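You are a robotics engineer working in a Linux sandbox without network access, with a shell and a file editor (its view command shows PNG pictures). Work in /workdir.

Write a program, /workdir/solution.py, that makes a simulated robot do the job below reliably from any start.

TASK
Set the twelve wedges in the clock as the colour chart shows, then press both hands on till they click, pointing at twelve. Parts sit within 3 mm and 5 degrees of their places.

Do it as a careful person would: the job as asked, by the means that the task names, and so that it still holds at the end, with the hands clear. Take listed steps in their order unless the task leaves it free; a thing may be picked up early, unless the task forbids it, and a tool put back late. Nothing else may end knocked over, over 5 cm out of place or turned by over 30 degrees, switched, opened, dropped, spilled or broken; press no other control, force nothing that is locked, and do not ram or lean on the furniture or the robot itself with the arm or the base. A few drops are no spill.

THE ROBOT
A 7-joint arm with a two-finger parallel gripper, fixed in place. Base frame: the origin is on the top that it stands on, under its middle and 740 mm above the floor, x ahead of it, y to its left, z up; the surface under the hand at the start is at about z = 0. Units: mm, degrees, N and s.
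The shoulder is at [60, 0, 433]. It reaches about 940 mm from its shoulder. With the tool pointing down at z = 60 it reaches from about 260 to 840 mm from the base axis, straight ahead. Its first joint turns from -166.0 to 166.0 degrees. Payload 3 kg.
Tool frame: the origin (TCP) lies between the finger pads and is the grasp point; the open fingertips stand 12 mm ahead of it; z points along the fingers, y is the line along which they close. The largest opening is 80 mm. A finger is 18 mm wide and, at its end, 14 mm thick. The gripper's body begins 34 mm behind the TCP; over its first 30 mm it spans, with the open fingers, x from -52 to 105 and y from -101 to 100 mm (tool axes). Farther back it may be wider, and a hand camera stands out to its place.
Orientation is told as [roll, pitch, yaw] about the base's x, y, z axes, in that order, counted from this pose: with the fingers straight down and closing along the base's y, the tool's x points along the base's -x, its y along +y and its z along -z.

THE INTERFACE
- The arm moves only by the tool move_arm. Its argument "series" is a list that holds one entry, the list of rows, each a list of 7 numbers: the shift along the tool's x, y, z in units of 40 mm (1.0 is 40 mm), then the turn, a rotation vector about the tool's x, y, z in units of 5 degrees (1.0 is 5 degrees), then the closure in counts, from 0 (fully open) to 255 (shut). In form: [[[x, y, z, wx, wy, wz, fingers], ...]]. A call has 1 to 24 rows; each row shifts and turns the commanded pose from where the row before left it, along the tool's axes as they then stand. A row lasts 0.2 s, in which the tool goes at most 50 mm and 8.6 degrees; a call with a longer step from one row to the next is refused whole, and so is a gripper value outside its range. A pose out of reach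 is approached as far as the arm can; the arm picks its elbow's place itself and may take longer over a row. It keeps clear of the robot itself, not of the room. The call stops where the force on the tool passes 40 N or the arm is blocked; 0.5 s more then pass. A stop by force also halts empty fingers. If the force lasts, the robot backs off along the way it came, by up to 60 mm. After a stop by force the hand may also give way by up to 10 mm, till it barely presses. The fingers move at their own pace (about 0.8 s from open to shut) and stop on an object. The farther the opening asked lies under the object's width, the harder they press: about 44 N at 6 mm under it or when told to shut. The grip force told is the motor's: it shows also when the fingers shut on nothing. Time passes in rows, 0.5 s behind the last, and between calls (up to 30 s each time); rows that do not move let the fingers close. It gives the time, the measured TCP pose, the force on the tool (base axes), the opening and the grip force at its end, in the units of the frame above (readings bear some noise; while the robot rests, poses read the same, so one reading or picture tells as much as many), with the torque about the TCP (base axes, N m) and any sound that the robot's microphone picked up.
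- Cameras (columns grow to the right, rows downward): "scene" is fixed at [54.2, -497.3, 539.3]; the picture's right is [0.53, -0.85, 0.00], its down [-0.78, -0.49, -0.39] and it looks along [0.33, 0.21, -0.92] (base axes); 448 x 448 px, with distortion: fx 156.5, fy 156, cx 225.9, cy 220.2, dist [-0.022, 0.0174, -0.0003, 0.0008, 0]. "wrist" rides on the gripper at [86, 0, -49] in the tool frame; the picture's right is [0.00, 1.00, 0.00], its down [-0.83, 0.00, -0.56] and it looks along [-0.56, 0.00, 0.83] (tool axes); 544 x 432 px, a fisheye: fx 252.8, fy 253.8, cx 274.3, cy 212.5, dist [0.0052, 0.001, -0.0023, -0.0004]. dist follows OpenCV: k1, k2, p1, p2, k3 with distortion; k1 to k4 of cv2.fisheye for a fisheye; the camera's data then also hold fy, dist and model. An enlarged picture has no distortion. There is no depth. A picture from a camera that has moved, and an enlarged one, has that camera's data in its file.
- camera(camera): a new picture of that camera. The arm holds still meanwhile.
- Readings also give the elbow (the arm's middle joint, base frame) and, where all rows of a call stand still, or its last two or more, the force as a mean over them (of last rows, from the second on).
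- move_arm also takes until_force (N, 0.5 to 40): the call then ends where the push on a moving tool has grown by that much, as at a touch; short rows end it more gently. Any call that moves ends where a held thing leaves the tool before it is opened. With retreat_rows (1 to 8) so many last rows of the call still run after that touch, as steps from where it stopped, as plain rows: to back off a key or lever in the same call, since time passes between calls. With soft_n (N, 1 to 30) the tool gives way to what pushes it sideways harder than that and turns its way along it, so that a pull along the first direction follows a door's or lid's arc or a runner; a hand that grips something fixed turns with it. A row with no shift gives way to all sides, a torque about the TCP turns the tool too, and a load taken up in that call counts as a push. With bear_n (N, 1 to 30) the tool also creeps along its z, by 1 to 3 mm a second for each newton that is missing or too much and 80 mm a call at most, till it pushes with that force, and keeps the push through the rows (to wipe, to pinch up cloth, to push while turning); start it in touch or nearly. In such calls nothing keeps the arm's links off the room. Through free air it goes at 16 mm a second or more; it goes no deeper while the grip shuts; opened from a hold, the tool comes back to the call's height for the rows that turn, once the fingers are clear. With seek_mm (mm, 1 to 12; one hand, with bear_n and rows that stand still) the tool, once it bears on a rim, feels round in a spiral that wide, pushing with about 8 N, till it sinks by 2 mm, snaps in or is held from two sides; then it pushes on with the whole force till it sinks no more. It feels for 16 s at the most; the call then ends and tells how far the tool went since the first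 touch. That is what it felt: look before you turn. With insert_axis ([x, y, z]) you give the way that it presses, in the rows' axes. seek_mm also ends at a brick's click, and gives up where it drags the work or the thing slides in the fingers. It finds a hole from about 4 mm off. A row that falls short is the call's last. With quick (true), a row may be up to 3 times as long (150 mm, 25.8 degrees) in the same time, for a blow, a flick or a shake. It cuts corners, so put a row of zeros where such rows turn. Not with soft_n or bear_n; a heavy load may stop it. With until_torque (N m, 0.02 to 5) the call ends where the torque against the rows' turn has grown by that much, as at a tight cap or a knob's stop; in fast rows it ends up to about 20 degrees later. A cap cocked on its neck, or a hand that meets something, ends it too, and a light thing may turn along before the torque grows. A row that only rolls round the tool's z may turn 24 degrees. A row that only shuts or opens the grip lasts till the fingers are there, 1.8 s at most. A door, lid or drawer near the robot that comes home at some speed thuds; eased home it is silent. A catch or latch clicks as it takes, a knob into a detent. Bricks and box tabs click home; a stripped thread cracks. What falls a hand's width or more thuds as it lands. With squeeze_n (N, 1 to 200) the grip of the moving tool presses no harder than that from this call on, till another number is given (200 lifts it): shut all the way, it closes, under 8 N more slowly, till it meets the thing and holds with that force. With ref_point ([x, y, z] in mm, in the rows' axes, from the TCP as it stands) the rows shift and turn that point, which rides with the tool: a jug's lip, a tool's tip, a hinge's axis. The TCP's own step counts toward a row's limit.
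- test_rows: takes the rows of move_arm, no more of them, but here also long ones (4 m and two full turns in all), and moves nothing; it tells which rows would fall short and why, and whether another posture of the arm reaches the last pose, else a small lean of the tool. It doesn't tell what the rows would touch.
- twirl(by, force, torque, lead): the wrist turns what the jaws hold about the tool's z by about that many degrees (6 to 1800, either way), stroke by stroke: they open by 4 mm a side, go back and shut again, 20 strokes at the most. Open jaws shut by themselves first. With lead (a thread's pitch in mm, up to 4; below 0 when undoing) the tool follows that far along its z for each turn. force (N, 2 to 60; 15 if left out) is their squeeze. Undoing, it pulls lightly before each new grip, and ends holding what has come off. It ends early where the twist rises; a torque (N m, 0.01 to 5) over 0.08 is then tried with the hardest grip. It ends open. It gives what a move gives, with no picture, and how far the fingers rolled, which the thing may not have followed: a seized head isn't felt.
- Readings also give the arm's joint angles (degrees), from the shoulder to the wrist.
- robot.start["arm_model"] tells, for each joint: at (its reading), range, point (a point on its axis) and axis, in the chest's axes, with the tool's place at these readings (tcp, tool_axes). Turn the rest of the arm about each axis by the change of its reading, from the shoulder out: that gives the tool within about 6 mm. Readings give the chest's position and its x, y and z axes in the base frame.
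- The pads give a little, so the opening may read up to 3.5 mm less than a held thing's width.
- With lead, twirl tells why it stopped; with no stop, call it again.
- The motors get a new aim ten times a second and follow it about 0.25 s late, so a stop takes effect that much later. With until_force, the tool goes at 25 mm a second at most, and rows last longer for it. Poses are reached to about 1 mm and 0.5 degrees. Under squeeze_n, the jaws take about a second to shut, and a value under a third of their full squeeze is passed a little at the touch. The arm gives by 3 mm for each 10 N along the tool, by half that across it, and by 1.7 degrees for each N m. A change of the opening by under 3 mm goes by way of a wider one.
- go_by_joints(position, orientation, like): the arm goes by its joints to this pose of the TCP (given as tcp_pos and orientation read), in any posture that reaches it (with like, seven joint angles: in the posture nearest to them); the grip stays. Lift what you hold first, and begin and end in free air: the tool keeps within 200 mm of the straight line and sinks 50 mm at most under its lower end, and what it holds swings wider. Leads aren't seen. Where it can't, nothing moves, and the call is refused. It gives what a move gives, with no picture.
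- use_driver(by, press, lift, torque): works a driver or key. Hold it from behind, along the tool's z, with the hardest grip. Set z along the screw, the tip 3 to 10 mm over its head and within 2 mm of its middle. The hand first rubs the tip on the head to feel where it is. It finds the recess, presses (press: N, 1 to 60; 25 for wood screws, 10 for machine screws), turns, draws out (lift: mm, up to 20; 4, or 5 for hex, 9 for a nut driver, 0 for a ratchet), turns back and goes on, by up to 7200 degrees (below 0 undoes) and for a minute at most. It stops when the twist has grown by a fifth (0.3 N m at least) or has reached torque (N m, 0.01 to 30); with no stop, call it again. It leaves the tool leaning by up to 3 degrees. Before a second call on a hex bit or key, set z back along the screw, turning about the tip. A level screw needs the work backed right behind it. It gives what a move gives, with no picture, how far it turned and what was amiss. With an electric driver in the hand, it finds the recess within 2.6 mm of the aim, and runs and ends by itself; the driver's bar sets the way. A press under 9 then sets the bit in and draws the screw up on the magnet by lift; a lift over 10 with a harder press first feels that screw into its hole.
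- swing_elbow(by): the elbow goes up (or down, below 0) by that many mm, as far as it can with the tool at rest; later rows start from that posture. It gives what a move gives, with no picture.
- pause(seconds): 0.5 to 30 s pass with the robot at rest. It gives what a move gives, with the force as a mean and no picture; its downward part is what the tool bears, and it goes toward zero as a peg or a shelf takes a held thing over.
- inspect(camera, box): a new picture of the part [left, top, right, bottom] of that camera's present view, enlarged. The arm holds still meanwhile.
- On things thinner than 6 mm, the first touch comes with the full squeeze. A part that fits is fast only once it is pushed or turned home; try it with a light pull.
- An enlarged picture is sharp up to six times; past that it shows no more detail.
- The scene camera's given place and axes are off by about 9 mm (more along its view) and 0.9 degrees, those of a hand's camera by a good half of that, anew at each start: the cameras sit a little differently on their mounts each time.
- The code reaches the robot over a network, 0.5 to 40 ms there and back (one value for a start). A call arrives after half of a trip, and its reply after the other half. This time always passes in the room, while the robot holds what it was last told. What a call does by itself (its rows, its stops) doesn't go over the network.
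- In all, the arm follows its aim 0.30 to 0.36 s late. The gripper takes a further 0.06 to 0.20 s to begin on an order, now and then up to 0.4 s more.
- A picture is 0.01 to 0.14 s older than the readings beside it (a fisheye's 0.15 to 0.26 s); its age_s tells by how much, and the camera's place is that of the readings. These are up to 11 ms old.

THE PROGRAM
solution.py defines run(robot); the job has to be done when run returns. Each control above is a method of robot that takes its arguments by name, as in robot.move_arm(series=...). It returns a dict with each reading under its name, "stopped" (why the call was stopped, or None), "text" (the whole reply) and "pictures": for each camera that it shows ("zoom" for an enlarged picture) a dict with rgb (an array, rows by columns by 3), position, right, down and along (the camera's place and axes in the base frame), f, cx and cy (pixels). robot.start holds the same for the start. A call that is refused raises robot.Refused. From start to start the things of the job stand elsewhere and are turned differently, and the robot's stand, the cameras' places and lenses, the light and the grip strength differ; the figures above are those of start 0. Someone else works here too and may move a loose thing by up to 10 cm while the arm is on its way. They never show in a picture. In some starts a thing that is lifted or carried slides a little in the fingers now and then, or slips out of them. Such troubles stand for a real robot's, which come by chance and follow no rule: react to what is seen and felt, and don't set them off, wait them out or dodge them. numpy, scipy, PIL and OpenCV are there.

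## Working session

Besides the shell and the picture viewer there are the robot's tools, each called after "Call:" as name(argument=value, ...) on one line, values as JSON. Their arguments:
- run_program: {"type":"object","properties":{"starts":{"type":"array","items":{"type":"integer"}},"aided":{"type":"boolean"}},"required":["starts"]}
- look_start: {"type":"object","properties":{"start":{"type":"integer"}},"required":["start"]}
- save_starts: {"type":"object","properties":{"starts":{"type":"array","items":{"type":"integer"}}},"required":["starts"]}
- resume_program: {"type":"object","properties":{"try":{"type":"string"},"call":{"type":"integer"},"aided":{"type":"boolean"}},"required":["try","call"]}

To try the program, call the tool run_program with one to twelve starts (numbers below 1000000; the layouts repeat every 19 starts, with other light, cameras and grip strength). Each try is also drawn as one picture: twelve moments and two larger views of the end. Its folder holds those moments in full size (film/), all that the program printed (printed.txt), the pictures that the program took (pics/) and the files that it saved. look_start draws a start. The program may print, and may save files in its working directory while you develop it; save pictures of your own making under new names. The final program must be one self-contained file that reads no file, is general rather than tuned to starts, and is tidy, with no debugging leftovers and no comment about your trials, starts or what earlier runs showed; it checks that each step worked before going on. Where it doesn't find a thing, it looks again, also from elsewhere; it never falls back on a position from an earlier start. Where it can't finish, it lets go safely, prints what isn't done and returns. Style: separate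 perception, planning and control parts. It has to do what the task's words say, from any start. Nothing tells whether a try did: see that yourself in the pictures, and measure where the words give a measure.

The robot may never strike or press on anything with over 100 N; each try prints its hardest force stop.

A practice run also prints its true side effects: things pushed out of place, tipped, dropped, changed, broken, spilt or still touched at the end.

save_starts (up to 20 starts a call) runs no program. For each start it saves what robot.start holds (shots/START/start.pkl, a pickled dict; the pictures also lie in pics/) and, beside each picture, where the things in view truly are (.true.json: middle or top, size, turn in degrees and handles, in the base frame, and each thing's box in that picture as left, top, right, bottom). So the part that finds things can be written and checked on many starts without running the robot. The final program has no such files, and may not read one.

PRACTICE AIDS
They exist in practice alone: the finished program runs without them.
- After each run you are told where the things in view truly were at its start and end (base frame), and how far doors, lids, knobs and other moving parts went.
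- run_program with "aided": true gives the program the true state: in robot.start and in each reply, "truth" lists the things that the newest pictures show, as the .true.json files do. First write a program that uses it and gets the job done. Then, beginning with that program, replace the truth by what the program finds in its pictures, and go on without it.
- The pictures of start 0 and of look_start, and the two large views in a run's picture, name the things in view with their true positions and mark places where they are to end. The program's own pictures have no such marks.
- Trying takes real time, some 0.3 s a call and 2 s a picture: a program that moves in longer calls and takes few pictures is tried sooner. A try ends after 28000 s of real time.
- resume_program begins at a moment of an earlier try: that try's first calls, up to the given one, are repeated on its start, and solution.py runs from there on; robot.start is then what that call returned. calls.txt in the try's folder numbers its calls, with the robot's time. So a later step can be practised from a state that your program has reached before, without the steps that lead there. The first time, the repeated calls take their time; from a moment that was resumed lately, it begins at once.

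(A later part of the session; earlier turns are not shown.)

```bash
cd /workdir && sed -n 1,350p src/40_control.py
```

```text
# ======================================================================================
# Control
# ======================================================================================

PART_NAMES = [f"wedge {hour}" for hour in HOURS] + [HOUR_HAND.name, MINUTE_HAND.name]

# How high over its seat a part is when it begins to enter the pocket or to go over the post.
ENTRY_HEIGHTS = {WEDGE: DIAL_FACE - POCKET_FLOOR, HOUR_HAND: SLEEVE_TOP - NUT_TOP, MINUTE_HAND: PIN_TOP - SLEEVE_TOP}

CLICK, POP = "click", "pop"

# The way on which a part feels for its opening: across the fingers' closing line and along it.
SWEEP = np.array([(0, 0), (0.6, 0), (1.2, 0)] + [(way * x, y) for way, y in ((-1, 0), (1, 0.6), (-1, -0.6), (1, -1.2), (-1, 1.2))
                                                 for x in np.arange(-1.8, 2.5, 0.6)])


class Stuck(Exception):
    """A step could not be carried out."""


class Slipped(Exception):
    """The held part has left the fingers."""


def latch_sounds(text):
    """The sounds of a hand clicking on or coming off that a reply tells of, in their order."""
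    heard = " ".join(re.findall(r"^heard:(.*)", text, re.MULTILINE))
    return [POP if word == "pop" else CLICK for word in re.findall(r"snap|click|pop", heard)]


class Arm:
    """Moves the arm and the fingers, takes pictures, and keeps the latest readings."""

    def __init__(self, robot, camera):
        self.robot, self.camera = robot, camera
        self.lens = robot.start["pictures"]["wrist"]
        self.held_gap, self.last_sound, self.verdicts = None, None, {}
        self.note(robot.start)
        self.aim, self.closure = self.tool, self.closure_for(self.gap)

    def note(self, reply):
        axes = Rotation.from_euler("xyz", reply["orientation"], degrees=True).as_matrix() @ DOWN
        self.tool, self.gap = frame(axes, reply["tcp_pos"]), reply["finger_gap"]
        self.posture = np.array(reply["joint angles"])
        self.last_sound = [self.last_sound, *latch_sounds(reply["text"])][-1]
        if self.held_gap is not None and self.gap < self.held_gap / 2:
            self.held_gap, self.aim = None, self.tool
            raise Slipped()

    @staticmethod
    def closure_for(gap):
        return int(np.clip(round(255 * (1 - gap / WIDEST_GAP)), 0, 255))

    def row_from(self, start, end):
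        twist = twist_of(inverse(start) @ end)
        return [*(twist[:3] / 40).tolist(), *(np.degrees(twist[3:]) / 5).tolist(), self.closure]

    def rows_through(self, poses, stride):
        rows, last = [], self.aim
        for pose in poses:
            twist = twist_of(inverse(last) @ pose)
            count = int(max(np.linalg.norm(twist[:3]) / stride, np.degrees(np.linalg.norm(twist[3:])) / min(stride, 6))) + 1
            steps = [blend(last, pose, i / count) for i in range(count + 1)]
            rows += map(self.row_from, steps, steps[1:])
            last = pose
        return rows

    def glide(self, *poses, stride=25.0, touch=None):
        """Moves in straight lines through the poses. Returns whether it got there without being stopped."""
        rows, options = self.rows_through(poses, stride), {} if touch is None else {"until_force": touch}
        for first in range(0, len(rows), 24):
            reply = self.robot.move_arm(series=[rows[first:first + 24]], **options)
            self.note(reply)
            if reply["stopped"] or "out of reach" in reply["text"]:
                self.aim = self.tool
                return False
        self.aim = poses[-1]
        return True

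    def steer(self, *poses, **options):
        """Like glide, but makes up for the offset that is now read between the tool and its aim."""
        offset = inverse(self.tool) @ self.aim
        return self.glide(*(pose @ offset for pose in poses), **options)

    def bear(self, force, shift=np.zeros(3), rows=3, **options):
        """Pushes straight down with that force while it shifts sideways."""
        into_tool = self.tool[:3, :3].T
        row = [*(into_tool @ shift / 40 / rows).tolist(), 0, 0, 0, self.closure]
        self.note(self.robot.move_arm(series=[[row] * rows], bear_n=force, insert_axis=(into_tool @ -Z).tolist(), **options))
        self.aim = self.tool

    def can_glide(self, *poses):
        return "fall short" not in self.robot.test_rows(series=[self.rows_through(poses, 25.0)[:24]])["text"]

    def can_reach(self, tool):
        """Whether the arm has a posture for that pose in which it keeps clear of the robot itself."""
        key = tool.round(2).tobytes()
        if key not in self.verdicts:
            self.verdicts[key] = "no clear posture" not in self.robot.test_rows(series=[[self.row_from(self.aim, tool)]])["text"]
        return self.verdicts[key]

    def swing(self, tool, posture):
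        """Goes to the pose by the joints. Returns whether it got there, or None if the robot refused."""
        orientation = Rotation.from_matrix(tool[:3, :3] @ DOWN).as_euler("xyz", degrees=True)
        try:
            reply = self.robot.go_by_joints(position=tool[:3, 3].tolist(), orientation=orientation.tolist(), like=posture.tolist())
        except self.robot.Refused:
            return None
        self.note(reply)
        arrived = not reply["stopped"] and np.linalg.norm(self.tool[:3, 3] - tool[:3, 3]) < 8
        self.aim = tool if arrived else self.tool
        return arrived

    def open(self, gap=WIDEST_GAP):
        self.held_gap = None
        if self.closure != self.closure_for(gap):
            self.closure = self.closure_for(gap)
            self.glide(self.aim)

    def shut(self, width):
        """Shuts the fingers. Returns whether they hold something of about that width."""
        self.closure = 255
        self.glide(self.aim)
        self.held_gap = self.gap if -5.5 < self.gap - width < 3.5 else None
        return self.held_gap is not None

    def look(self, half=None, lower=0):
        """A wrist picture from rest: the whole view, or so many pixels round a point below its middle, enlarged."""
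        self.note(self.robot.pause(seconds=0.8))
        if half is None:
            picture = self.robot.camera(camera="wrist")["pictures"]["wrist"]
        else:
            x, y, half = int(self.lens["cx"]), int(self.lens["cy"]) + lower, int(half)
            picture = self.robot.inspect(camera="wrist", box=[x - half, y - half, x + half, y + half])["pictures"]["zoom"]
        return View(picture, self.camera, robot_screens(self.tool, self.gap))

    def look_at(self, target, radius):
        distance = np.linalg.norm(apply(self.tool, LENS) - target)
        return self.look(half=min(self.lens["f"] * np.arctan(radius / distance), 150))

    def look_at_fingers(self):
        return self.look(half=125, lower=45)


class Job:
    """The job's steps: map the table, find the parts, fit them one by one, and check the result."""
    ROUNDS_PER_PART = 10

    def __init__(self, robot):
        self.camera = Camera()
        self.arm = Arm(robot, self.camera)
        self.scene = Scene()
        self.planner = Planner(Kinematics(robot.start), self.scene, self.arm.can_reach)
        self.chart_colours, self.overviews = None, []
        self.held, self.grip, self.in_hand = None, None, None
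        self.rounds = Counter()

    # ---- Getting about

    def clouds(self):
        return hand_clouds(self.arm.gap, self.held and self.held.shape, self.in_hand)

    def travel(self, tool):
        """Goes to the pose by a clear path. Returns whether it got there."""
        for _ in range(3):
            if self.follow_path(tool):
                return True
            if not self.back_off():
                break
        self.planner.failures += [tool] * 2
        return False

    def follow_path(self, tool):
        """Goes leg by leg, and plans anew where the arm has taken another posture than it was asked to."""
        for _ in range(3):
            stations = self.planner.path(self.arm.posture, tool, self.clouds())
            if stations is None:
                return False
            for pose, posture in stations:
                if not self.go_leg(pose, posture):
                    return False
                if pose is tool:
                    return True
                if np.abs(self.arm.posture - posture).max() > 20:
                    break
        return False

    def go_leg(self, tool, posture, halvings=3):
        """A leg that the robot refuses is halved, and a short rest of it is gone in a straight line."""
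        arm = self.arm
        arrived = arm.swing(tool, posture)
        if arrived is not None:
            return arrived
        if is_near(arm.tool, tool, 70, 20):
            return arm.can_glide(tool) and arm.glide(tool, stride=10, touch=8)
        middle = (arm.posture + posture) / 2
        return (halvings > 0 and self.go_leg(self.planner.kinematics.tool_at(middle), middle, halvings - 1)
                and self.go_leg(tool, posture, halvings - 1))

    def back_off(self):
        """Draws the hand a little way into freer air. Returns whether it moved."""
        arm = self.arm
        return any(arm.can_glide(goal) and arm.glide(goal, touch=8)
                   for goal in self.planner.ways_out(arm.posture, arm.tool, self.clouds()))

    # ---- Looking

    def views_of(self, target, radius, distance, wishes):
        tools = self.planner.views_of(target, distance, wishes, self.clouds())
        tools.sort(key=lambda tool: self.planner.postures([tool])[0][0, 6])
        if tools and self.arm.posture[6] > self.planner.postures(tools)[0][:, 6].mean():
            tools.reverse()
        return [self.arm.look_at(target, radius) for tool in tools if self.travel(tool)]

    def overview(self, bearings, lean=8):
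        """Whole pictures from high above the table, at these bearings round the robot."""
        views = []
        for bearing in sorted(bearings, reverse=bool(self.arm.posture[0] > np.mean(bearings))):
            above = turn(Z, bearing) @ (350 * X) + self.planner.kinematics.shoulder * [1, 1, 0] + 480 * Z
            if self.travel(frame(turn(Z, bearing) @ turn(Y, lean) @ DOWN, above)):
                views.append(self.arm.look())
        return views

    def map_table(self):
        """Finds the table, the chart and the dial, tunes the camera on the dial and reads the chart."""
        scene, views = self.scene, []
        x, y, z = self.arm.tool[:3, 3]
        inward = min(1, 390 / np.hypot(x, y))
        self.arm.glide(shifted(self.arm.tool, 25 * Z), frame(self.arm.tool[:3, :3], (x * inward, y * inward, max(z + 25, 340))))
        for bearings in ((-90, -45, 0, 45, 90), (-112, -68, -22, 22, 68, 112)):
            views += self.overview(bearings)
            balance_on_table(views, self.camera)
            scene.table = find_table(views)
            scene.chart = None if scene.table is None else find_chart(views, scene.table, 0.3)
            scene.dial = None if scene.chart is None else find_dial(views, scene.chart_solids())
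            if scene.dial is not None:
                break
        else:
            raise Stuck("the chart and the dial were not both found")
        self.tune_camera()
        scene.table = find_table(views)
        self.study_chart(views)
        return self.map_things(views)

    def study_chart(self, views):
        """Measures the chart and reads its colours: in these pictures, or else in new ones from before it."""
        scene = self.scene
        x, y, _ = scene.chart[:3, 3] - self.planner.kinematics.shoulder
        for bearings in ((), (-15, 15), (-35, 0, 35)):
            views = self.overview(np.degrees(np.arctan2(y, x)) + bearings, lean=0) if bearings else views
            chart = find_chart(views, scene.table, 0.65) if views else None
            if chart is not None:
                scene.chart, self.chart_colours = chart, read_chart(views, chart)
            if self.chart_colours is not None:
                return
        raise Stuck("the chart could not be read")

    def tune_camera(self):
        scene, views = self.scene, []
        middle = apply(scene.dial, DIAL_FACE * Z)
        for turned in (0, 30):
            views += self.views_of(middle, 160, 400, [(turned, 0)])
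            views += self.views_of(middle, 150, 240, [(turned - 80, 34), (turned, 34), (turned + 80, 34)])
            rough = find_dial(views, scene.chart_solids(), around=middle)
            fit = calibrate_on_dial(views, self.camera, scene.dial if rough is None else rough)
            if fit.score > 0.75 and len(views) > 2:
                scene.dial = turned_to_twelve(views, fit.pose)
                return
            self.camera.mount, self.camera.lens = np.eye(4), np.zeros(3)
        raise Stuck("the dial could not be measured")

    def map_things(self, views):
        """Maps the boards and the clutter, and returns the spots where parts may lie."""
        scene, self.overviews = self.scene, views
        screens = scene.chart_solids() + scene.dial_solids()
        scene.boards = find_boards(views, scene.table, screens)
        scene.clutter, spots = find_clutter_and_spots(views, scene.table, screens)
        return spots

    def examine(self, target, radius=160, turned=0):
        """Looks at a place from three sides, and brings all that is known about it up to date."""
        scene = self.scene
        views = self.views_of(np.r_[target[:2], 20], radius, 300, [(turned - 70, 32), (turned + 70, 32), (turned, 0)])
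        if len(views) < 2:
            return
        if not self.follow_dial(views):
            self.find_dial_again()
        for part in scene.loose + scene.fitted:
            if shown_twice(views, part.shape, part.pose, scene.large_solids()):
                self.measure_again(part, views)
        sure = [part for part in scene.loose if part.score >= SURE]
        doubtful = [part for part in scene.loose if part.score < SURE]
        scene.loose = sure + find_parts(views, scene.dial, scene.large_solids(), sure + scene.fitted, doubtful)
        for part in scene.loose + scene.fitted:
            if part.shape is WEDGE:
                earlier = self.overviews if part.colour_costs is None else []
                weigh_colours(views + earlier, part, scene.screens_for(part), self.chart_colours)
        self.sort_out()

    def measure_again(self, part, views):
        """Sharpens a part's pose, or forgets the part if the pictures show that it is not there."""
        scene, screens = self.scene, self.scene.screens_for(part)
        fit = fit_resting(views, part.shape, part.pose, scene.dial, screens)
        if part in scene.fitted:
            seated = fit_seated(views, part.shape, scene.seat(part), screens)
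            fit = seated if seated.score > max(fit.score - 0.12, 0.65) else fit
        if fit.count > 25 and fit.score > 0.65:
            part.pose, part.score = fit.pose, max(fit.score, SURE if part.score >= SURE else 0)
            scene.enter(part)
        elif fit.count > 25:
            scene.forget(part)

    def follow_dial(self, views):
        """Measures the dial anew if the pictures show it. Returns False if it is not where it was."""
        scene = self.scene
        screens = scene.large_solids() + [solid for part in scene.loose for solid in part.solids]
        if self.held:
            screens += [solid.placed(self.arm.tool @ self.in_hand).grown(1) for solid in self.held.shape.solids]
        fit = fit_dial(views, scene.dial, scene.fitted, screens)
        if fit.score < 0.7 and fit.count > 20:
            fit = max(fit, fit_dial(views, scene.dial, scene.fitted, screens, (8, 6, 4, 2.5, 1.5, 1, 0.6)), key=lambda f: f.score)
        if fit.score > 0.6 and fit.count > 20:
            scene.move_dial(frame(fit.pose[:3, :3], (*fit.pose[:2, 3], scene.dial[2, 3])))
        return fit.score > 0.6 or fit.count <= 20

    def find_dial_again(self):
        scene = self.scene
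        for turned in (0, 40):
            middle = apply(scene.dial, DIAL_FACE * Z)
            views = self.views_of(middle, 260, 400, [(turned, 0), (turned + 90, 12)])
            rough = find_dial(views, scene.chart_solids(), around=middle) if views else None
            if rough is not None:
                fit = fit_dial(views, turned_to_twelve(views, rough), scene.fitted, (), (6, 4, 2.5, 1.5, 1, 0.6))
                if fit.score > 0.6:
                    return scene.move_dial(frame(fit.pose[:3, :3], (*fit.pose[:2, 3], scene.dial[2, 3])))
        raise Stuck("the dial was not found again")

    def sort_out(self):
        """Gives each wedge the hour that has its colour on the chart, and keeps the likeliest of each hand."""
        scene = self.scene
        parts, names = scene.fitted + sorted(scene.loose, key=lambda part: -part.score), set()
        wedges = [part for part in parts if part.shape is WEDGE]
        for wedge, hour in zip(wedges, match_colours(wedges)):
            wedge.hour = hour
        for part in parts:
            if part.name in PART_NAMES and part.name not in names:
                names.add(part.name)
                scene.enter(part)
            else:
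```

```bash
cd /workdir && sed -n 350,700p src/40_control.py
```

```text
            else:
                scene.forget(part)

    def all_found(self, least_score=0.0):
        return sum(part.score >= least_score for part in self.scene.loose + self.scene.fitted) == len(PART_NAMES)

    def visit(self, spots, turned=0):
        """Examines the spots that no known part accounts for, a group at a time, until all parts are found."""
        checked = []
        while not self.all_found(SURE):
            known = [part.middle[:2] for part in self.scene.loose + self.scene.fitted]
            spots = [spot for spot in spots if all(np.linalg.norm(spot[:2] - other) > 32 for other in known)]
            if not spots:
                doubtful = [part.middle for part in self.scene.loose
                            if part.score < SURE and all(np.linalg.norm(part.middle - place) > 40 for place in checked)]
                if not doubtful:
                    return
                checked.append(doubtful[0])
                self.examine(doubtful[0], 110, turned - 25)
                continue
            group = [spots[0]]
            for spot in sorted(spots[1:], key=lambda spot: np.linalg.norm(spot - spots[0])):
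                if cv2.minEnclosingCircle(np.float32(group + [spot])[:, :2].copy())[1] < 100:
                    group.append(spot)
            middle, radius = cv2.minEnclosingCircle(np.float32(group)[:, :2].copy())
            self.examine(np.array(middle), max(radius + 60, 110), turned)
            spots = [spot for spot in spots if not any(spot is member for member in group)]

    def search(self):
        """Looks again at the doubtful parts, and all over the table for those that are not known."""
        self.visit([])
        for turned, bearings in ((35, (-90, -45, 0, 45, 90)), (-35, (-112, -68, -22, 22, 68, 112))):
            if self.all_found():
                return
            views = self.overview(bearings, lean=12)
            chart = find_chart(views, self.scene.table, 0.65)
            self.scene.chart = self.scene.chart if chart is None else chart
            if not self.follow_dial(views):
                self.find_dial_again()
            self.visit(self.map_things(views) + [apply(self.scene.dial, 14 * Z + offset) for offset in (60 * X, -60 * X)], turned)

    def look_for_lost(self, place):
        self.examine(place, 190)
        if not self.all_found():
            self.examine(place, 260, turned=35)
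        self.search()

    # ---- Handling

    def still_there(self, part):
        """Checks from just above a part that it lies where it was seen, and sharpens its pose."""
        view, scene = self.arm.look_at_fingers(), self.scene
        fit = fit_resting([view], part.shape, part.pose, scene.dial, scene.screens_for(part), play=0.7)
        if fit.count < 10:
            return True
        if fit.score > 0.55:
            part.pose = fit.pose
        return fit.score > 0.55

    def grasp(self, part, pick):
        """Shuts the fingers on the part. Returns whether they hold it; if not, its place has been looked at again."""
        arm = self.arm
        arm.open(max(pick.opening, arm.gap))
        if not self.travel(pick.before):
            return False
        if self.still_there(part):
            tool = pick.grip.tool_on(part)
            arm.open(pick.opening)
            arm.glide(shifted(tool, pick.before[:3, 3] - pick.tool[:3, 3]), tool, stride=5, touch=5)
            if np.linalg.norm(arm.tool[:3, 3] - tool[:3, 3]) < 2.5 and arm.shut(pick.grip.width):
                return True
            self.planner.failures.append(pick.before)
            arm.open(pick.opening)
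            arm.glide(pick.before, stride=12)
        arm.open()
        self.look_for_lost(part.middle)
        return False

    def pick_up(self, part, pick):
        """Takes the part and lifts it. Returns whether it is in the fingers."""
        arm = self.arm
        if not self.grasp(part, pick):
            return False
        self.held, self.grip, self.in_hand = part, pick.grip, pose_in_fingers(part, pick.grip, arm.tool)
        self.scene.forget(part)
        self.scene.pressed_on.discard(part.shape)
        arm.glide(shifted(arm.aim, 0.2 * pick.lift), shifted(arm.aim, pick.lift), stride=12)
        return True

    def haul(self, post, haul):
        """Slides the dial along by its post, gently, and measures where it has got to."""
        arm, scene, pick = self.arm, self.scene, haul.pick
        if not self.grasp(post, pick):
            return
        start = arm.tool
        arm.glide(shifted(arm.aim, haul.shift), stride=3, touch=15)
        arm.open(pick.opening)
        scene.move_dial(shifted(scene.dial, (arm.tool - start)[:3, 3] * [1, 1, 0]))
        arm.glide(shifted(arm.aim, (pick.before - pick.tool)[:3, 3]), stride=10)
        arm.open()
        self.look_for_lost(scene.dial[:3, 3])

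    def drag(self, part, drag):
        """Draws the part along under a fingertip, and looks where it has got to."""
        arm, skim = self.arm, self.planner.SKIM * Z
        arm.open()
        if not self.travel(drag.before):
            return
        if not arm.can_glide(drag.tool, shifted(drag.tool, -skim)):
            self.planner.failures += [drag.before] * 2
            return
        if self.still_there(part):
            self.planner.failures.append(drag.before)
            arm.glide(drag.tool, shifted(drag.tool, -2 * skim), stride=3, touch=3)
            if is_near(arm.tool, shifted(drag.tool, -skim), 4, 5):
                arm.bear(3)
                for shift in np.diff(np.linspace(0 * Z, drag.shift, 2 + int(np.linalg.norm(drag.shift) / 50)), axis=0):
                    arm.bear(3, shift, rows=20)
            raised = shifted(arm.tool, skim)
            arm.glide(raised, shifted(raised, (drag.before - drag.tool)[:3, 3]), stride=10)
        self.look_for_lost(part.middle)

    def measure_held(self, view):
        fit = fit_held(view, self.held.shape, self.arm.tool, self.in_hand, self.grip.skew)
        if fit.score > 0.5:
            self.in_hand = fit.pose
        return fit.score > 0.5

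    def let_go(self, put):
        """Opens the fingers and draws them straight up."""
        part, self.held = self.held, None
        part.pose = self.arm.tool @ self.in_hand
        self.arm.open(put.opening)
        self.arm.glide(shifted(self.arm.aim, 8 * Z), shifted(self.arm.aim, self.planner.HOVER * Z), stride=8)
        return part

    def lay_down(self):
        """Lays the held part on a free spot and looks how it has come to lie."""
        arm = self.arm
        self.measure_held(arm.look_at_fingers())
        for _ in range(4):
            put = self.planner.plan_laying(self.held, self.in_hand, arm.gap + 0.7, arm.tool[:3, 3])
            if put and self.travel(put.above):
                break
        else:
            raise Stuck(f"no place was found to lay the {self.held.name} down")
        arm.glide(shifted(put.tool, -4 * Z), stride=4, touch=3)
        part = self.let_go(put)
        part.pose = upright_form(part.shape, settled_on(part.shape, part.pose))
        self.scene.loose.append(part)
        self.look_for_lost(part.middle)

    def plan_seating(self):
        part = self.held
        goals = [self.scene.seat(part) @ symmetry for symmetry in part.shape.symmetries]
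        goal = min(goals, key=lambda goal: lean_of(goal @ inverse(self.in_hand)))
        return self.planner.put_at(part, goal, self.in_hand, self.arm.gap + 0.7, leeway=1.2)

    def height_over(self, put):
        return self.arm.tool[2, 3] - put.tool[2, 3]

    def lower_into(self, put, entry):
        """Comes down in stages, each setting right what the readings show: till it touches, or a hand is close to its click."""
        arm, end = self.arm, -3 if self.held.shape is WEDGE else 4
        for height in (entry + 7, entry + 2):
            midway = (self.height_over(put) + height) / 2
            if not arm.steer(shifted(put.tool, midway * Z), shifted(put.tool, height * Z), stride=4, touch=4):
                return
        arm.steer(shifted(put.tool, (entry + 1.2) * Z), shifted(put.tool, end * Z), stride=1.5, touch=4)

    def feel_for_opening(self, put):
        """Slides the held part about its place under a light push until it sinks. Returns whether it did."""
        arm = self.arm
        arm.bear(2)
        along = arm.tool[:3, 1] * [1, 1, 0]
        axes, rim = np.array([np.cross(along, Z), along]), arm.tool[2, 3]
        lowest = rim
        for step in np.diff(np.r_[[axes @ (arm.tool - put.tool)[:3, 3]], SWEEP], axis=0):
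            arm.bear(2, step @ axes)
            while arm.tool[2, 3] < lowest - 0.5:
                lowest = arm.tool[2, 3]
                arm.bear(3.5, rows=5, soft_n=1)
                if arm.tool[2, 3] < rim - 2.5:
                    return True
        return False

    def seat_held(self):
        """Fits the held part to the dial; where that fails, lays it down."""
        misses = 0
        for _ in range(6):
            put = self.plan_seating()
            if put is None or misses == 2:
                break
            if not (self.is_over(put) or self.travel(put.above)):
                break
            view = self.arm.look_at_fingers()
            if not self.measure_held(view):
                break
            if not self.follow_dial([view]):
                self.find_dial_again()
                continue
            put = self.plan_seating()
            if put is not None and self.is_over(put):
                if self.insert(put):
                    return self.check_seated(self.let_go(put))
                misses += 1
        self.lay_down()

    def insert(self, put):
        """Lowers the held part into its place. Returns whether it is home; if not, it has been raised again."""
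        entry, self.arm.last_sound = ENTRY_HEIGHTS[self.held.shape], None
        self.lower_into(put, entry)
        early = self.height_over(put) - entry
        if early < -2.5 and self.settle(put):
            return True
        if -5 < early < 4 and self.feel_for_opening(put) and self.settle(put):
            return True
        self.arm.glide(shifted(self.arm.tool, (self.planner.HOVER - self.height_over(put)) * Z), stride=10)
        if -4 < early < 6:
            self.correct_depth(early)
        return False

    def correct_depth(self, early):
        """A touch that came early means that the held part is lower than it looked, along the line of sight."""
        sight = unit(apply(self.in_hand, self.held.shape.middle) - LENS)
        self.in_hand = shifted(self.in_hand, sight * early / max(-self.arm.tool[2, :3] @ sight, 0.5))

    def is_over(self, put):
        return is_near(put.above, self.arm.tool, 12, 12)

    def settle(self, put):
        """Pushes a part that has entered the rest of the way. Returns whether it is home."""
        if self.held.shape is WEDGE:
            if self.height_over(put) > 0.7:
                self.arm.bear(4, rows=8, soft_n=1)
            return self.height_over(put) < 2.5
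        for force in (6, 10, 15, 22):
            if self.arm.last_sound != CLICK and -3 < self.height_over(put) < (10 if force < 12 else 5):
                self.arm.bear(force, rows=8)
        self.arm.bear(4, rows=5)  # a light push keeps the hand from being drawn off as the fingers open
        return self.arm.last_sound == CLICK or -3 < self.height_over(put) < 1.2

    def check_seated(self, part):
        """Looks from above whether the part just let go sits in its place. A hand that is loose or askew is taken again."""
        scene = self.scene
        scene.loose.append(part)
        view = self.arm.look_at_fingers()
        self.follow_dial([view])
        fit = fit_seated([view], part.shape, scene.seat(part), scene.screens_for(part))
        part.pose = fit.pose
        is_straight = scene.misfit(part)[1] < 3 or self.rounds[part.name] > self.ROUNDS_PER_PART / 2
        if part.shape is not WEDGE and self.arm.last_sound != POP and is_straight:
            scene.pressed_on.add(part.shape)
        scene.enter(part)
        if fit.score < 0.6 or part not in scene.fitted:
            self.look_for_lost(part.middle)

    # ---- The job

    def fit_all(self, shape):
        """Fits the loose parts of one kind, as far as that can be done. A part that gives trouble waits its turn."""
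        while True:
            parts = [part for part in self.scene.loose if part.shape is shape and self.rounds[part.name] < self.ROUNDS_PER_PART]
            parts.sort(key=lambda part: (self.rounds[part.name] // 4, -self.planner.urgency(part), part.hour))
            step = self.planner.next_step(parts)
            if step is None:
                return
            part = step.part
            self.rounds[(step.for_sake_of or part).name] += 1
            try:
                if isinstance(step.move, Drag):
                    self.drag(part, step.move)
                elif isinstance(step.move, Haul):
                    self.haul(part, step.move)
                elif self.pick_up(part, step.move):
                    self.seat_held() if step.to_seat else self.lay_down()
            except Slipped:
                print(f"The {part.name} slipped out of the fingers.")
                self.held, place = None, self.arm.tool[:3, 3]
                self.back_off()
                self.arm.open()
                self.look_for_lost(place)

    def is_done(self, shape):
        return sum(part.shape is shape for part in self.scene.fitted) == (12 if shape is WEDGE else 1)

    def fit_and_check(self, *shapes):
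        """Fits these kinds in their order, each only once the one before is done, and then looks the dial over."""
        for _ in range(4):
            self.search()
            for shape in shapes:
                self.fit_all(shape)
                if not self.is_done(shape):
                    break
            self.arm.open()
            self.examine(self.scene.dial[:3, 3], 150)
            if all(map(self.is_done, shapes)):
                return True
        return False

    def work(self):
        self.visit(self.map_table())
        if self.fit_and_check(WEDGE):
            self.fit_and_check(WEDGE, HOUR_HAND, MINUTE_HAND)

    def finish(self):
        """Lets go of anything still held where it cannot fall, and takes the hand clear."""
        arm = self.arm
        if arm.held_gap is not None:
            arm.glide(shifted(arm.tool, -arm.tool[2, 3] * Z), stride=5, touch=3)
            self.held = None
            arm.open(arm.gap + 8)
        if arm.tool[2, 3] < 150:
            self.back_off()
        arm.open()

    def report(self):
        fitted = {part.name: self.scene.misfit(part) for part in self.scene.fitted}
        astray = [name for name in PART_NAMES if name not in fitted]
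        if astray:
            print(f"Not done: {', '.join(astray)} not in place.")
        else:
            distance, degrees = np.max(list(fitted.values()), axis=0)
            print(f"Done: all parts sit within {distance:.1f} mm and {degrees:.1f} degrees of their places, both hands pressed on.")


def run(robot):
    job = Job(robot)
    try:
        job.work()
    except (Stuck, robot.Refused) as reason:
        print(f"Stopped early: {reason}.")
    with contextlib.suppress(Slipped, robot.Refused):
        job.finish()
    job.report()
```

```bash
cd /workdir && cat t_plan.py; cat t_sim.py; cat t_common.py; cat devtools.py; cat t_replay.py; cat t_resume.py
```

```text
from t_survey import *
import os
def scene_of(layout):
    run=('020' if layout<10 else '021')+f'_start{19+layout}'
    f=f'v/truth_{run}.pkl'
    if not os.path.exists(f): pickle.dump(truth_of(run),open(f,'wb'))
    T=pickle.load(open(f,'rb')); d,s,P=state(run)
    for h in HOURS:
        t=T[COL[h]+' wedge']; p=min((p for p in s.loose if p.shape is WEDGE),key=lambda p:np.linalg.norm(p.middle-t['centre'])); p.hour=h
        if np.linalg.norm(p.middle-t['centre'])>4: p.pose=level_frame(*t['centre'],t['yaw']+90)
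    if layout==12:
        p=[p for p in s.loose if p.shape is MINUTE_HAND][0]; p.pose=level_frame(*p.pose[:2,3],8,yaw_of(p.pose))
    return d,s,P
def simulate(d,s,P,verbose=False,disturb=None,until=None):
    posture=d['posture']; rounds=Counter(); log=[]; n=0; t0=time.process_time(); legs=0
    def go(tool,clouds):
        nonlocal posture,legs
        st=P.path(posture,tool,clouds)
        if st is None:
            for g in P.ways_out(posture,P.kinematics.tool_at(posture),clouds)[:1]:
                posture=P.kinematics.solve([g],[posture])[0]; st=P.path(posture,tool,clouds); log.append('(backoff)')
        if st is None: log.append('NOPATH'); P.failures+=[tool]*2; return False
        posture=st[-1][1]; legs+=len(st); return True
    def slide(*tools):
        nonlocal posture
        for t in tools:
            q=P.kinematics.solve([t],[posture])[0]
            if np.isnan(q).any(): log.append('NOSLIDE')
            else: posture=q
    for shape in (WEDGE,HOUR_HAND,MINUTE_HAND):
        while True:
            if until and until(): return True,log,time.process_time()-t0
            parts=[p for p in s.loose if p.shape is shape and rounds[p.name]<10]
            if not parts: break
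            parts.sort(key=lambda p:(rounds[p.name]//4,-P.urgency(p),p.hour))
            t1=time.process_time(); step=P.next_step(parts); n+=1
            if step is None or n>40: return False,log+['STUCK '+','.join(p.name for p in parts)],time.process_time()-t0
            p,pick=step.part,step.move; rounds[(step.for_sake_of or p).name]+=1; nm=str(p.hour) if p.shape is WEDGE else p.name[0]
            if disturb: disturb(s,P,p,posture)
            if not go(pick.before,hand_clouds(80)): continue
            if isinstance(pick,Drag):
                slide(pick.tool,shifted(pick.before,pick.shift)); p.pose=shifted(p.pose,pick.shift); log.append(f'drag{nm}[l{lean_of(pick.tool):.0f} {pick.shift[:2].round()}]'); continue
            slide(pick.tool,shifted(pick.tool,pick.lift)); ih=inverse(pick.grip.tool); s.forget(p); w=pick.grip.width; cl=hand_clouds(w,p.shape,ih); put=None
            if step.to_seat:
                goal=min((s.seat(p)@y for y in p.shape.symmetries),key=lambda g:lean_of(g@inverse(ih)))
                put=P.put_at(p,goal,ih,w,leeway=1.2)
                if put and go(put.above,cl):
                    slide(put.tool,put.above); p.pose=upright_form(p.shape,goal); s.enter(p)
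                    kind='' if p.shape is not WEDGE or w>43 else 't' if w==22 else 's'
                    log.append(nm+kind+(f'[{step.cost:.0f} {lean_of(pick.tool):.0f}>{lean_of(put.tool):.0f}]' if step.cost>28 or verbose else '')); continue
                log.append('NOSEAT')
            for _ in range(4):
                put=P.plan_laying(p,ih,w,pick.tool[:3,3])
                if put and go(put.above,cl): break
            else: return False,log+['NOLAY '+nm],time.process_time()-t0
            slide(put.tool,put.above); tilt=levelled(p.shape,put.tool@ih)[1]; p.pose=upright_form(p.shape,settled_on(p.shape,put.tool@ih)); s.enter(p)
            log.append(f'shift{nm}[{step.cost:.0f} w{w:.0f} l{lean_of(pick.tool):.0f} t{tilt:.0f} up{p.pose[2,2]:.1f}]')
    return len(s.fitted)==14,log,time.process_time()-t0
if __name__=='__main__':
    for l in sys.argv[1:]:
        ok,log,t=simulate(*scene_of(int(l))); print(l,ok,'%.0fs'%t,' '.join(log),flush=True)
def load_bad(path):
    d,s=pickle.load(open(path,'rb')); shapes={x.name:x for x in (WEDGE,HOUR_HAND,MINUTE_HAND)}
    for p in s.loose+s.fitted: p.shape=shapes[p.shape.name]
    return d,s,Planner(Kinematics(d['start']),s,oracle)
"""python t_sim.py part|dial K LAYOUT..: random moves by the other person, offline"""
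from t_plan import *
import copy
def clone(s):
    return replace(s,loose=[replace(p) for p in s.loose],fitted=[replace(p) for p in s.fitted])
def states(l):
    f=f'v/states{l}.pkl'
    d,s,P=scene_of(l); out=[]
    ok,log,t=simulate(d,s,P,disturb=lambda s,P,p,q:out.append((clone(s),p.name,q)))
    print(l,ok,'%.0fs'%t,' '.join(log),flush=True); return d,P.kinematics,out
def moved_part(s,p,rng):
    for _ in range(30):
        a=rng.uniform(0,2*np.pi); v=rng.uniform(50,100)*np.array([np.cos(a),np.sin(a),0]); m=p.middle+v
        flat=level_frame(0,0,0,yaw_of(p.pose)+rng.normal(0,12)); z=s.floor_at(m)
        pose=shifted(flat,np.r_[m[:2],z+(11 if p.shape is WEDGE else 0)]); body=apply(pose,part_skin(p.shape))
        O=Obstacles([PEDESTAL]+s.large_solids()+s.dial_solids()+s.part_solids(without=p))
        if min(O.distances(body-k*v).min() for k in (0,.25,.5,.75))<1: continue
        if s.boards and Obstacles(s.boards).distances(body+.2*Z).min()<0: continue
        if Solid.prism(s.table,-99,99).distance(body).max()>-10 or np.hypot(*m[:2])<150: continue
        return pose
def moved_dial(s,rng):
    for _ in range(60):
        a=rng.uniform(0,2*np.pi); v=rng.uniform(50,100)*np.array([np.cos(a),np.sin(a),0]); dial=shifted(s.dial,v)
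        body=apply(dial,at_height(circle(128,60),5)); O=Obstacles([PEDESTAL]+s.large_solids()+s.boards+[x for p in s.loose for x in p.solids])
        if O.distances(body).min()>-2 and Solid.prism(s.table,-99,99).distance(body).max()<0: return dial
if __name__=='__main__':
  kind,K=sys.argv[1],int(sys.argv[2])
  for l in map(int,sys.argv[3:]):
    d,kin,S=states(l); rng=np.random.default_rng(l); tot=bad=0
    for i,(s0,name,q) in enumerate(S):
        for k in range(K if kind=='part' else K*(i%3==0)):
            s=clone(s0); P=Planner(kin,s,oracle); p=[x for x in s.loose+s.fitted if x.name==name][0]
            if kind=='part':
                pose=moved_part(s,p,rng)
                if pose is None or p in s.fitted: continue
                p.pose=pose; tot+=1; what=f'{name} at {p.middle.round()}'
                if P.plan_fitting(p): continue
            else:
                dial=moved_dial(s,rng)
                if dial is None: continue
                what=f'dial {s.dial[:2,3].round()}->{dial[:2,3].round()}'; s.move_dial(dial); tot+=1
            keep=clone(s); ok,log,t=simulate(dict(d,posture=q),s,P)
            if not ok: bad+=1; pickle.dump((dict(d,posture=q),keep),open(f'v/bad_{kind}_{l}_{i}_{k}.pkl','wb'))
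            if not ok or any('drag' in x or 'NO' in x for x in log): print('  ',l,i,k,what,ok,'%.0fs'%t,' '.join(log)[:300],flush=True)
    print('== layout',l,'bad',bad,'of',tot,flush=True)
import pickle,time,numpy as np,cv2
from sol import *
import sol
np.set_printoptions(linewidth=200,suppress=True,precision=2)
STARTS=(1,3,4,8,9,11,14,17)
def ori2R(o): return Rotation.from_euler('xyz',o,degrees=True).as_matrix()@np.diag([-1.,1,-1])
def load(s,run='012'):
    L=pickle.load(open(f'runs/{run}_start{s}/log.pkl','rb'))
    try: T=pickle.load(open(f'runs/{run}_start{s}/truth.pkl','rb'))
    except OSError: T=None
    cam=Camera(); V={}; tool=None
    for tag,r in L:
        if 'tcp_pos' in r: tool=frame(ori2R(r['orientation']),r['tcp_pos']); gap=r['finger_gap']
        for k,p in r.get('pictures',{}).items():
            if k=='scene': continue
            scr=sol.robot_screens(tool,gap) if tool is not None and hasattr(sol,'robot_screens') else ()
            v=View(p,cam,scr); v.tool=tool; V.setdefault(tag,[]).append(v)
    return V,T,cam
def true_dial(T):
    d=T['clock dial']; a=d['yaw']+90; return level_frame(*d['centre'][:2],0,a)@frame(origin=(-10,0,0))
def draw(view,outline,pose,im=None,reach=1,screens=(),k=1):
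    if im is None: im=cv2.resize(view.rgb[...,::-1].astype(np.uint8),None,fx=k,fy=k,interpolation=cv2.INTER_CUBIC)
    t=trace_outline(view,outline.placed(pose),reach,screens)
    for p,a in zip(view.project(t.points),t.agreement):
        cv2.circle(im,tuple(np.round(((p+.5)*k-.5)*16).astype(int)),12,(0,255,0) if a>.5 else (255,0,255),-1,cv2.LINE_AA,4)
    return im
def grid(ims,n,out):
    H=max(i.shape[0] for i in ims);W=max(i.shape[1] for i in ims)
    ims=[cv2.copyMakeBorder(i,0,H-i.shape[0],0,W-i.shape[1],0) for i in ims]
    while len(ims)%n: ims.append(ims[0]*0)
    cv2.imwrite(out,np.vstack([np.hstack(ims[i:i+n]) for i in range(0,len(ims),n)]))
def loadc(s,run='012'):
    V,T,cam=load(s,run); cam.mount,dial,cam.lens=pickle.load(open('v/mounts.pkl','rb'))[s]; return V,T,cam,dial
def crop(view,shape,pose,half=38,size=300,screens=()):
    c=apply(pose,shape.middle); u=view.project(c); h=half*view.focal[0]/np.linalg.norm(c-view.eye); k=size/2/h
    M=np.array([[k,0,size/2-k*u[0]],[0,k,size/2-k*u[1]]]); im=cv2.warpAffine(view.rgb[...,::-1].astype(np.uint8),M,(size,size),flags=cv2.INTER_CUBIC)
    own=[s.placed(pose).grown(-.6) for s in shape.solids] if len(shape.solids)>1 else []
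    t=trace_outline(view,shape.outline.placed(pose),.5,[*screens,*own])
    for p,a in zip(view.project(t.points),t.agreement):
        cv2.circle(im,tuple(np.round((M@np.r_[p,1])*16).astype(int)),18,(0,255,0) if a>.5 else (255,0,255),-1,cv2.LINE_AA,4)
    return im
def rec(run):
    f=open(f'runs/{run}/rec.pkl','rb'); L=[]
    while True:
        try: L.append(pickle.load(f))
        except EOFError: return L
def tool_of(r): return frame(ori2R(r['orientation']),r['tcp_pos'])
def cam_of(run):
    import re
    t=[l for l in open(f'runs/{run}/trace.txt') if '<tune_camera' in l][0]; b=re.findall(r'\[([^\]]*)\]',t)
    m=np.array(b[0].split(),float); cam=Camera(); cam.mount=nudge(np.r_[m[:3],np.radians(m[3:])]); cam.lens=np.array(b[1].split(),float)/1000
    return cam
def view_at(L,n,cam):
    k=n
    while not isinstance(L[k][2],dict) or 'tcp_pos' not in L[k][2]: k-=1
    r=L[k][2]; p=L[n][2]['pictures']; p=p.get('zoom') or p['wrist']
    v=View(p,cam,robot_screens(tool_of(r),r['finger_gap'])); v.tool=tool_of(r); v.truth={t['name']:t for t in L[n][2].get('truth',[])}; return v
class End(Exception): pass
class Replay:
    class Refused(Exception): pass
    def __init__(s,L,upto): s.L=L; s.start=L[0][2]; s.n=0; s.upto=upto
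    def __getattr__(s,name):
        def call(**k):
            s.n+=1
            if s.n>s.upto or s.n>=len(s.L) or s.L[s.n][0]!=name: raise End(s.n)
            r=s.L[s.n][2]
            if isinstance(r,tuple): raise s.Refused(r[1])
            return r
        return call
def old_module(run):
    import types
    src=open(f'runs/{run}/solution.py').read().split('# ---------------- development')[0]; import sys
    m=types.ModuleType('old'); sys.modules['old']=m; exec(compile(src,f'runs/{run}/solution.py','exec'),m.__dict__); return m
def replay(run,upto,m=None):
    m=m or old_module(run); r=Replay(rec(run),upto); j=m.Job(r)
    try: j.work()
    except End as e: print('ended at',e)
    return m,j
def yaw_of(p): return float(np.degrees(np.arctan2(p[1,0],p[0,0])))
ASKED=[0]
def oracle(t):
    ASKED[0]+=1; return Obstacles([COLUMN]).clearance(hand_clouds(80),[t],20)>10
def state(run,n=0):
    """scene saved by t_state.py -> (dict, scene, planner)"""
    d=pickle.load(open(f'v/state_{run}_{n}.pkl' if n else f'runs/{run}/survey.pkl','rb')); shapes={s.name:s for s in (WEDGE,HOUR_HAND,MINUTE_HAND)}
    mk=lambda p:Part(**{k:v for k,v in dict(p,shape=shapes[p['shape']]).items() if k!='colours'})
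    s=Scene(d['table'],d['chart'],d['dial'],[Solid(c) for c in d['boards']],[Solid(c) for c in d['clutter']],[mk(p) for p in d['loose']],[mk(p) for p in d['fitted']])
    d['held']=d['held'] and mk(d['held'])
    return d,s,Planner(Kinematics(d['start']),s,oracle)
def snap_scene(d,start=None):
    shapes={s.name:s for s in (WEDGE,HOUR_HAND,MINUTE_HAND)}; mk=lambda p:Part(**dict(p,shape=shapes[p['shape']]))
    return Scene(d['table'],d['chart'],d['dial'],[Solid(c) for c in d['boards']],[Solid(c) for c in d['clutter']],[mk(p) for p in d['loose']],[mk(p) for p in d['fitted']])
def snap(run,n):
    d=[s for s in pickle.load(open(f'v/hover_{run}.pkl','rb')) if s['n']<=n][-1]; s=snap_scene(d)
    return d,s,Planner(Kinematics(pickle.load(open(f'runs/{run}/survey.pkl','rb'))['start']),s,oracle)
"""Dev only: records every call to rec.pkl and traces the Job's steps into trace.txt."""
import pickle,time,traceback,functools,os,json,numpy as np
class Halt(Exception): pass
class Rec:
    def __init__(s,robot,log):
        s._r=robot; s.Refused=robot.Refused; s.start=robot.start; s._f=open('rec.pkl','wb'); pickle.dump(('start',{},robot.start),s._f); s._log=log; s.n=0; s.clock=0
    def __getattr__(s,name):
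        def call(**k):
            s.n+=1
            try: r=getattr(s._r,name)(**k)
            except s.Refused as e:
                pickle.dump((name,k,('refused',str(e))),s._f); s._log(f'!REFUSED {name} {e}'); raise
            pickle.dump((name,k,r),s._f); s._f.flush(); s.clock=r.get('clock',s.clock)
            h=[l for l in r['text'].split('\n') if l.startswith('heard') or 'out of reach' in l or 'fall short' in l]
            if (r.get('stopped') or h) and not (name=='test_rows' and len(k['series'][0])==1 and 'no clear' not in r['text']): s._log(f"  ~{name} {(r.get('stopped') or '').replace('the force on the tool changed by as much as was asked; the commanded pose now lies on the row','touch')[:70].split(chr(39))[0]} {str(h)[:200] if h else ''} {r.get('tcp_pos')} F{r.get('contact_force')}")
            return r
        return call
def instrument(G,log):
    np.set_printoptions(suppress=True,linewidth=250)
    def f(v):
        if isinstance(v,G['Part']): return v.name
        if isinstance(v,G['Fit']): return f'Fit({v.score:.2f},{v.count:.0f})'
        if isinstance(v,G['Pick']): return f"Pick(w{v.grip.width:.0f} open{v.opening:.0f} lean{G['lean_of'](v.tool):.0f} at{v.tool[:3,3].round()})"
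        if isinstance(v,G['Drag']): return f"Drag(lean{G['lean_of'](v.tool):.0f} at{v.tool[:3,3].round()} by{v.shift.round()})"
        if isinstance(v,G['Put']): return f"Put(lean{G['lean_of'](v.tool):.0f})"
        if isinstance(v,G['Shape']): return v.name
        if isinstance(v,np.ndarray): return str((v[:3,3] if v.shape==(4,4) else v).round(1))
        if isinstance(v,(tuple,list)): return '['+','.join(f(x) for x in v[:6])+']'
        if isinstance(v,G['View']): return 'V'
        return str(round(v,2) if isinstance(v,float) else v)[:30]
    def tr(owner,name,post=None,pre=True):
        fn=owner[name] if isinstance(owner,dict) else getattr(owner,name)
        @functools.wraps(fn)
        def w(*a,**k):
            args=' '.join(f(x) for x in (a if isinstance(owner,dict) else a[1:]))
            if pre: log(f'>{name} {args}')
            r=fn(*a,**k); t=post(r,*a) if post else f(r)
            if t not in(None,'None'): log(f'  <{name} {t}')
            return r
        if isinstance(owner,dict): owner[name]=w
        else: setattr(owner,name,w)
    J=G['Job']; tw=lambda T:(lambda t:np.r_[t[:3],np.degrees(t[3:])].round(2))(G['twist_of'](T))
    for n in ('drag','examine','look_for_lost','lay_down','find_dial_again','back_off','pick_up','search'): tr(J,n)
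    tr(J,'travel',lambda r,*a:None if r else 'FAILED '+f(a[1]),False)
    tr(G['Planner'],'next_step',lambda r,*a:r and f'{r.part.name} seat={r.to_seat} cost {r.cost:.0f}',False); tr(J,'still_there',lambda r,*a:None if r else 'NO',False)
    tr(J,'tune_camera',lambda r,j:f'{tw(j.camera.mount)} {(j.camera.lens*1000).round(1)} dial {f(j.scene.dial)} {np.degrees(np.arctan2(j.scene.dial[1,0],j.scene.dial[0,0])):.1f}',False)
    tr(G,'fit_held',lambda r,v,s,t,ih,sc:f'{f(r)} d{np.r_[(r.pose-ih)[:3,3].round(2),tw(r.pose@G["inverse"](ih))[3:]]}',False)
    tr(G,'fit_dial',lambda r,v,d,*a:f'{f(r)} d{tw(G["inverse"](d)@r.pose)[[0,1,2,5]]}',False)
    tr(G,'find_parts',lambda r,*a:' '.join(f'{p.shape.name[:3]}{p.middle.round()}t{G["angle_between"](p.pose[:3,2],G["Z"]):.0f}s{p.score:.2f}' for p in r),False)
    tr(J,'lower_into',lambda r,j,put,e:f'err{(j.arm.tool@j.in_hand-put.tool@j.in_hand)[:3,3].round(2)} rot{tw(G["inverse"](put.tool)@j.arm.tool)[3:]} lean{G["lean_of"](put.tool):.0f}',False)
    tr(J,'settle',lambda r,j,put:f'{r} h{j.height_over(put):.1f}',False)
    tr(J,'check_seated',lambda r,j,p:f'{p.name} fitted={p in j.scene.fitted} {tw(G["inverse"](j.scene.seat(p))@p.pose)}',False)
    fr=G['fit_resting']
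    def fit_resting(views,shape,pose,*a,**k):
        r=fr(views,shape,pose,*a,**k)
        if len(views)==1: log(f'  <fit_resting {f(r)} d{tw(G["inverse"](pose)@r.pose)} z{r.pose[2,3]:.1f}')
        return r
    G['fit_resting']=fit_resting
    tr(J,'feel_for_opening'); tr(J,'correct_depth')
    tr(J,'sort_out',lambda r,j:f'loose {len(j.scene.loose)} fitted {len(j.scene.fitted)}',False)
    tr(G['Arm'],'shut',lambda r,a,w:f'{r} gap {a.gap} for {w:.1f}',False)
def dump(j,start,path):
    s=j.scene
    def pk(p): return dict(shape=p.shape.name,pose=p.pose,score=p.score,colour_costs=p.colour_costs,hour=p.hour,on_dial=p.on_dial)
    pickle.dump(dict(table=s.table,chart=s.chart,dial=s.dial,boards=[b.corners for b in s.boards],clutter=[b.corners for b in s.clutter],loose=[pk(p) for p in s.loose],fitted=[pk(p) for p in s.fitted],
      held=j.held and pk(j.held),in_hand=j.in_hand,posture=j.arm.posture,gap=j.arm.gap,start={k:v for k,v in start.items() if k!='pictures'},chart_colours=j.chart_colours),open(path,'wb'))
def prepare_resume(G,rec,cfg,log):
    name,n=min(cfg['resume'],key=lambda c:abs(c[2]-rec.start['clock']))[:2]; first=pickle.load(open(f'/workdir/runs/{name}/rec.pkl','rb'))[2]
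    d=[s for s in pickle.load(open(f'/workdir/v/hover_{name}.pkl','rb')) if s['n']<=n][-1]
    r=rec.pause(seconds=0.5); rec.start=dict(first,**{k:v for k,v in r.items() if k!='pictures'})
    def work(j):
        shapes={s.name:s for s in (G['WEDGE'],G['HOUR_HAND'],G['MINUTE_HAND'])}; s=j.scene
        mk=lambda p:G['Part'](**dict(p,shape=shapes[p['shape']]))
        s.table,s.chart,s.dial=d['table'],d['chart'],d['dial']; s.boards=[G['Solid'](c) for c in d['boards']]; s.clutter=[G['Solid'](c) for c in d['clutter']]
        s.loose=[mk(p) for p in d['loose']]; s.fitted=[mk(p) for p in d['fitted']]; s.pressed_on={p.shape for p in s.fitted if not p.hour}; j.chart_colours=d['chart_colours']; j.camera.mount,j.camera.lens,j.camera.balance=d['cam']
        if cfg.get('script'): exec(open('/workdir/'+cfg['script']).read(),dict(G,j=j,robot=rec,log=log))
        else: old(j)
    old=G['Job'].work; G['Job'].work=work
    if not cfg.get('script'): G['Job'].map_table=lambda j:[]
def wrap(G):
    run=G['run']
    def dev_run(robot):
        t0=time.time(); out=open('trace.txt','w'); rec=None
        def log(s): out.write(f'{rec.n if rec else 0:4d} {rec.clock if rec else 0:5.0f} {time.time()-t0:5.0f} {s}\n'); out.flush()
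        rec=Rec(robot,log); instrument(G,log)
        cfg=json.load(open('/workdir/dev.json')) if os.path.exists('/workdir/dev.json') else {}
        fac=G['Job'].fit_and_check
        def fit_and_check(j,*a):
            if not os.path.exists('survey.pkl'): dump(j,robot.start,'survey.pkl')
            if not cfg.get('survey_only'): return fac(j,*a)
        G['Job'].fit_and_check=fit_and_check
        if cfg.get('max_parts'):
            ns=G['Planner'].next_step; cnt=[0]
            def next_step(j,p):
                cnt[0]+=1
                if cnt[0]>cfg['max_parts']: raise G['Stuck']('dev limit')
                return ns(j,p)
            G['Planner'].next_step=next_step
        if cfg.get('resume'): prepare_resume(G,rec,cfg,log)
        try: run(rec)
        except Exception: log(traceback.format_exc()); print(traceback.format_exc()[-500:])
        log('end'); print(f'calls {rec.n} sim {rec.clock:.0f} real {time.time()-t0:.0f} cpu {time.process_time():.0f}')
    return dev_run
"""replays runs; dumps the job's state at each fit_held / check_seated to v/hover_RUN.pkl"""
from t_common import *
import sys
def pk(p): return dict(shape=p.shape.name,pose=p.pose,score=p.score,colour_costs=p.colour_costs,hour=p.hour,on_dial=p.on_dial)
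for run in sys.argv[1:]:
    m=old_module(run); r=Replay(rec(run),10**6); j=m.Job(r); out=[]
    def snap(kind,**k):
        s=j.scene
        out.append(dict(k,kind=kind,n=r.n,table=s.table,chart=s.chart,dial=s.dial,boards=[b.corners for b in s.boards],clutter=[b.corners for b in s.clutter],loose=[pk(p) for p in s.loose],fitted=[pk(p) for p in s.fitted],
          held=j.held and pk(j.held),in_hand=j.in_hand,skew=j.grip and j.grip.skew,posture=j.arm.posture,gap=j.arm.gap,tool=j.arm.tool,chart_colours=j.chart_colours,cam=(j.camera.mount,j.camera.lens,j.camera.balance)))
    def wrap(name):
        f=getattr(m.Job,name)
        def w(self,*a,**k):
            snap(name,**({'part':pk(a[0])} if name in('check_seated','still_there') else {})); return f(self,*a,**k)
        setattr(m.Job,name,w)
    for name in ('measure_held','check_seated','still_there','let_go','is_done'): wrap(name)
    try: j.work()
    except End as e: print(run,'ended at',e,'of',len(r.L))
    pickle.dump(out,open(f'v/hover_{run}.pkl','wb')); print(run,len(out),flush=True)
"""python t_resume.py [script.py] RUN:n .. -> dev.json"""
from t_common import *
import sys,json
a=sys.argv[1:]; cfg={'resume':[]}
if a[0].endswith('.py'): cfg['script']=a.pop(0)
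for x in a:
    run,n=x.split(':'); L=rec(run); k=int(n)
    while 'clock' not in L[k][2]: k-=1
    cfg['resume'].append([run,int(n),L[k][2]['clock']])
json.dump(cfg,open('dev.json','w')); print(cfg)
```

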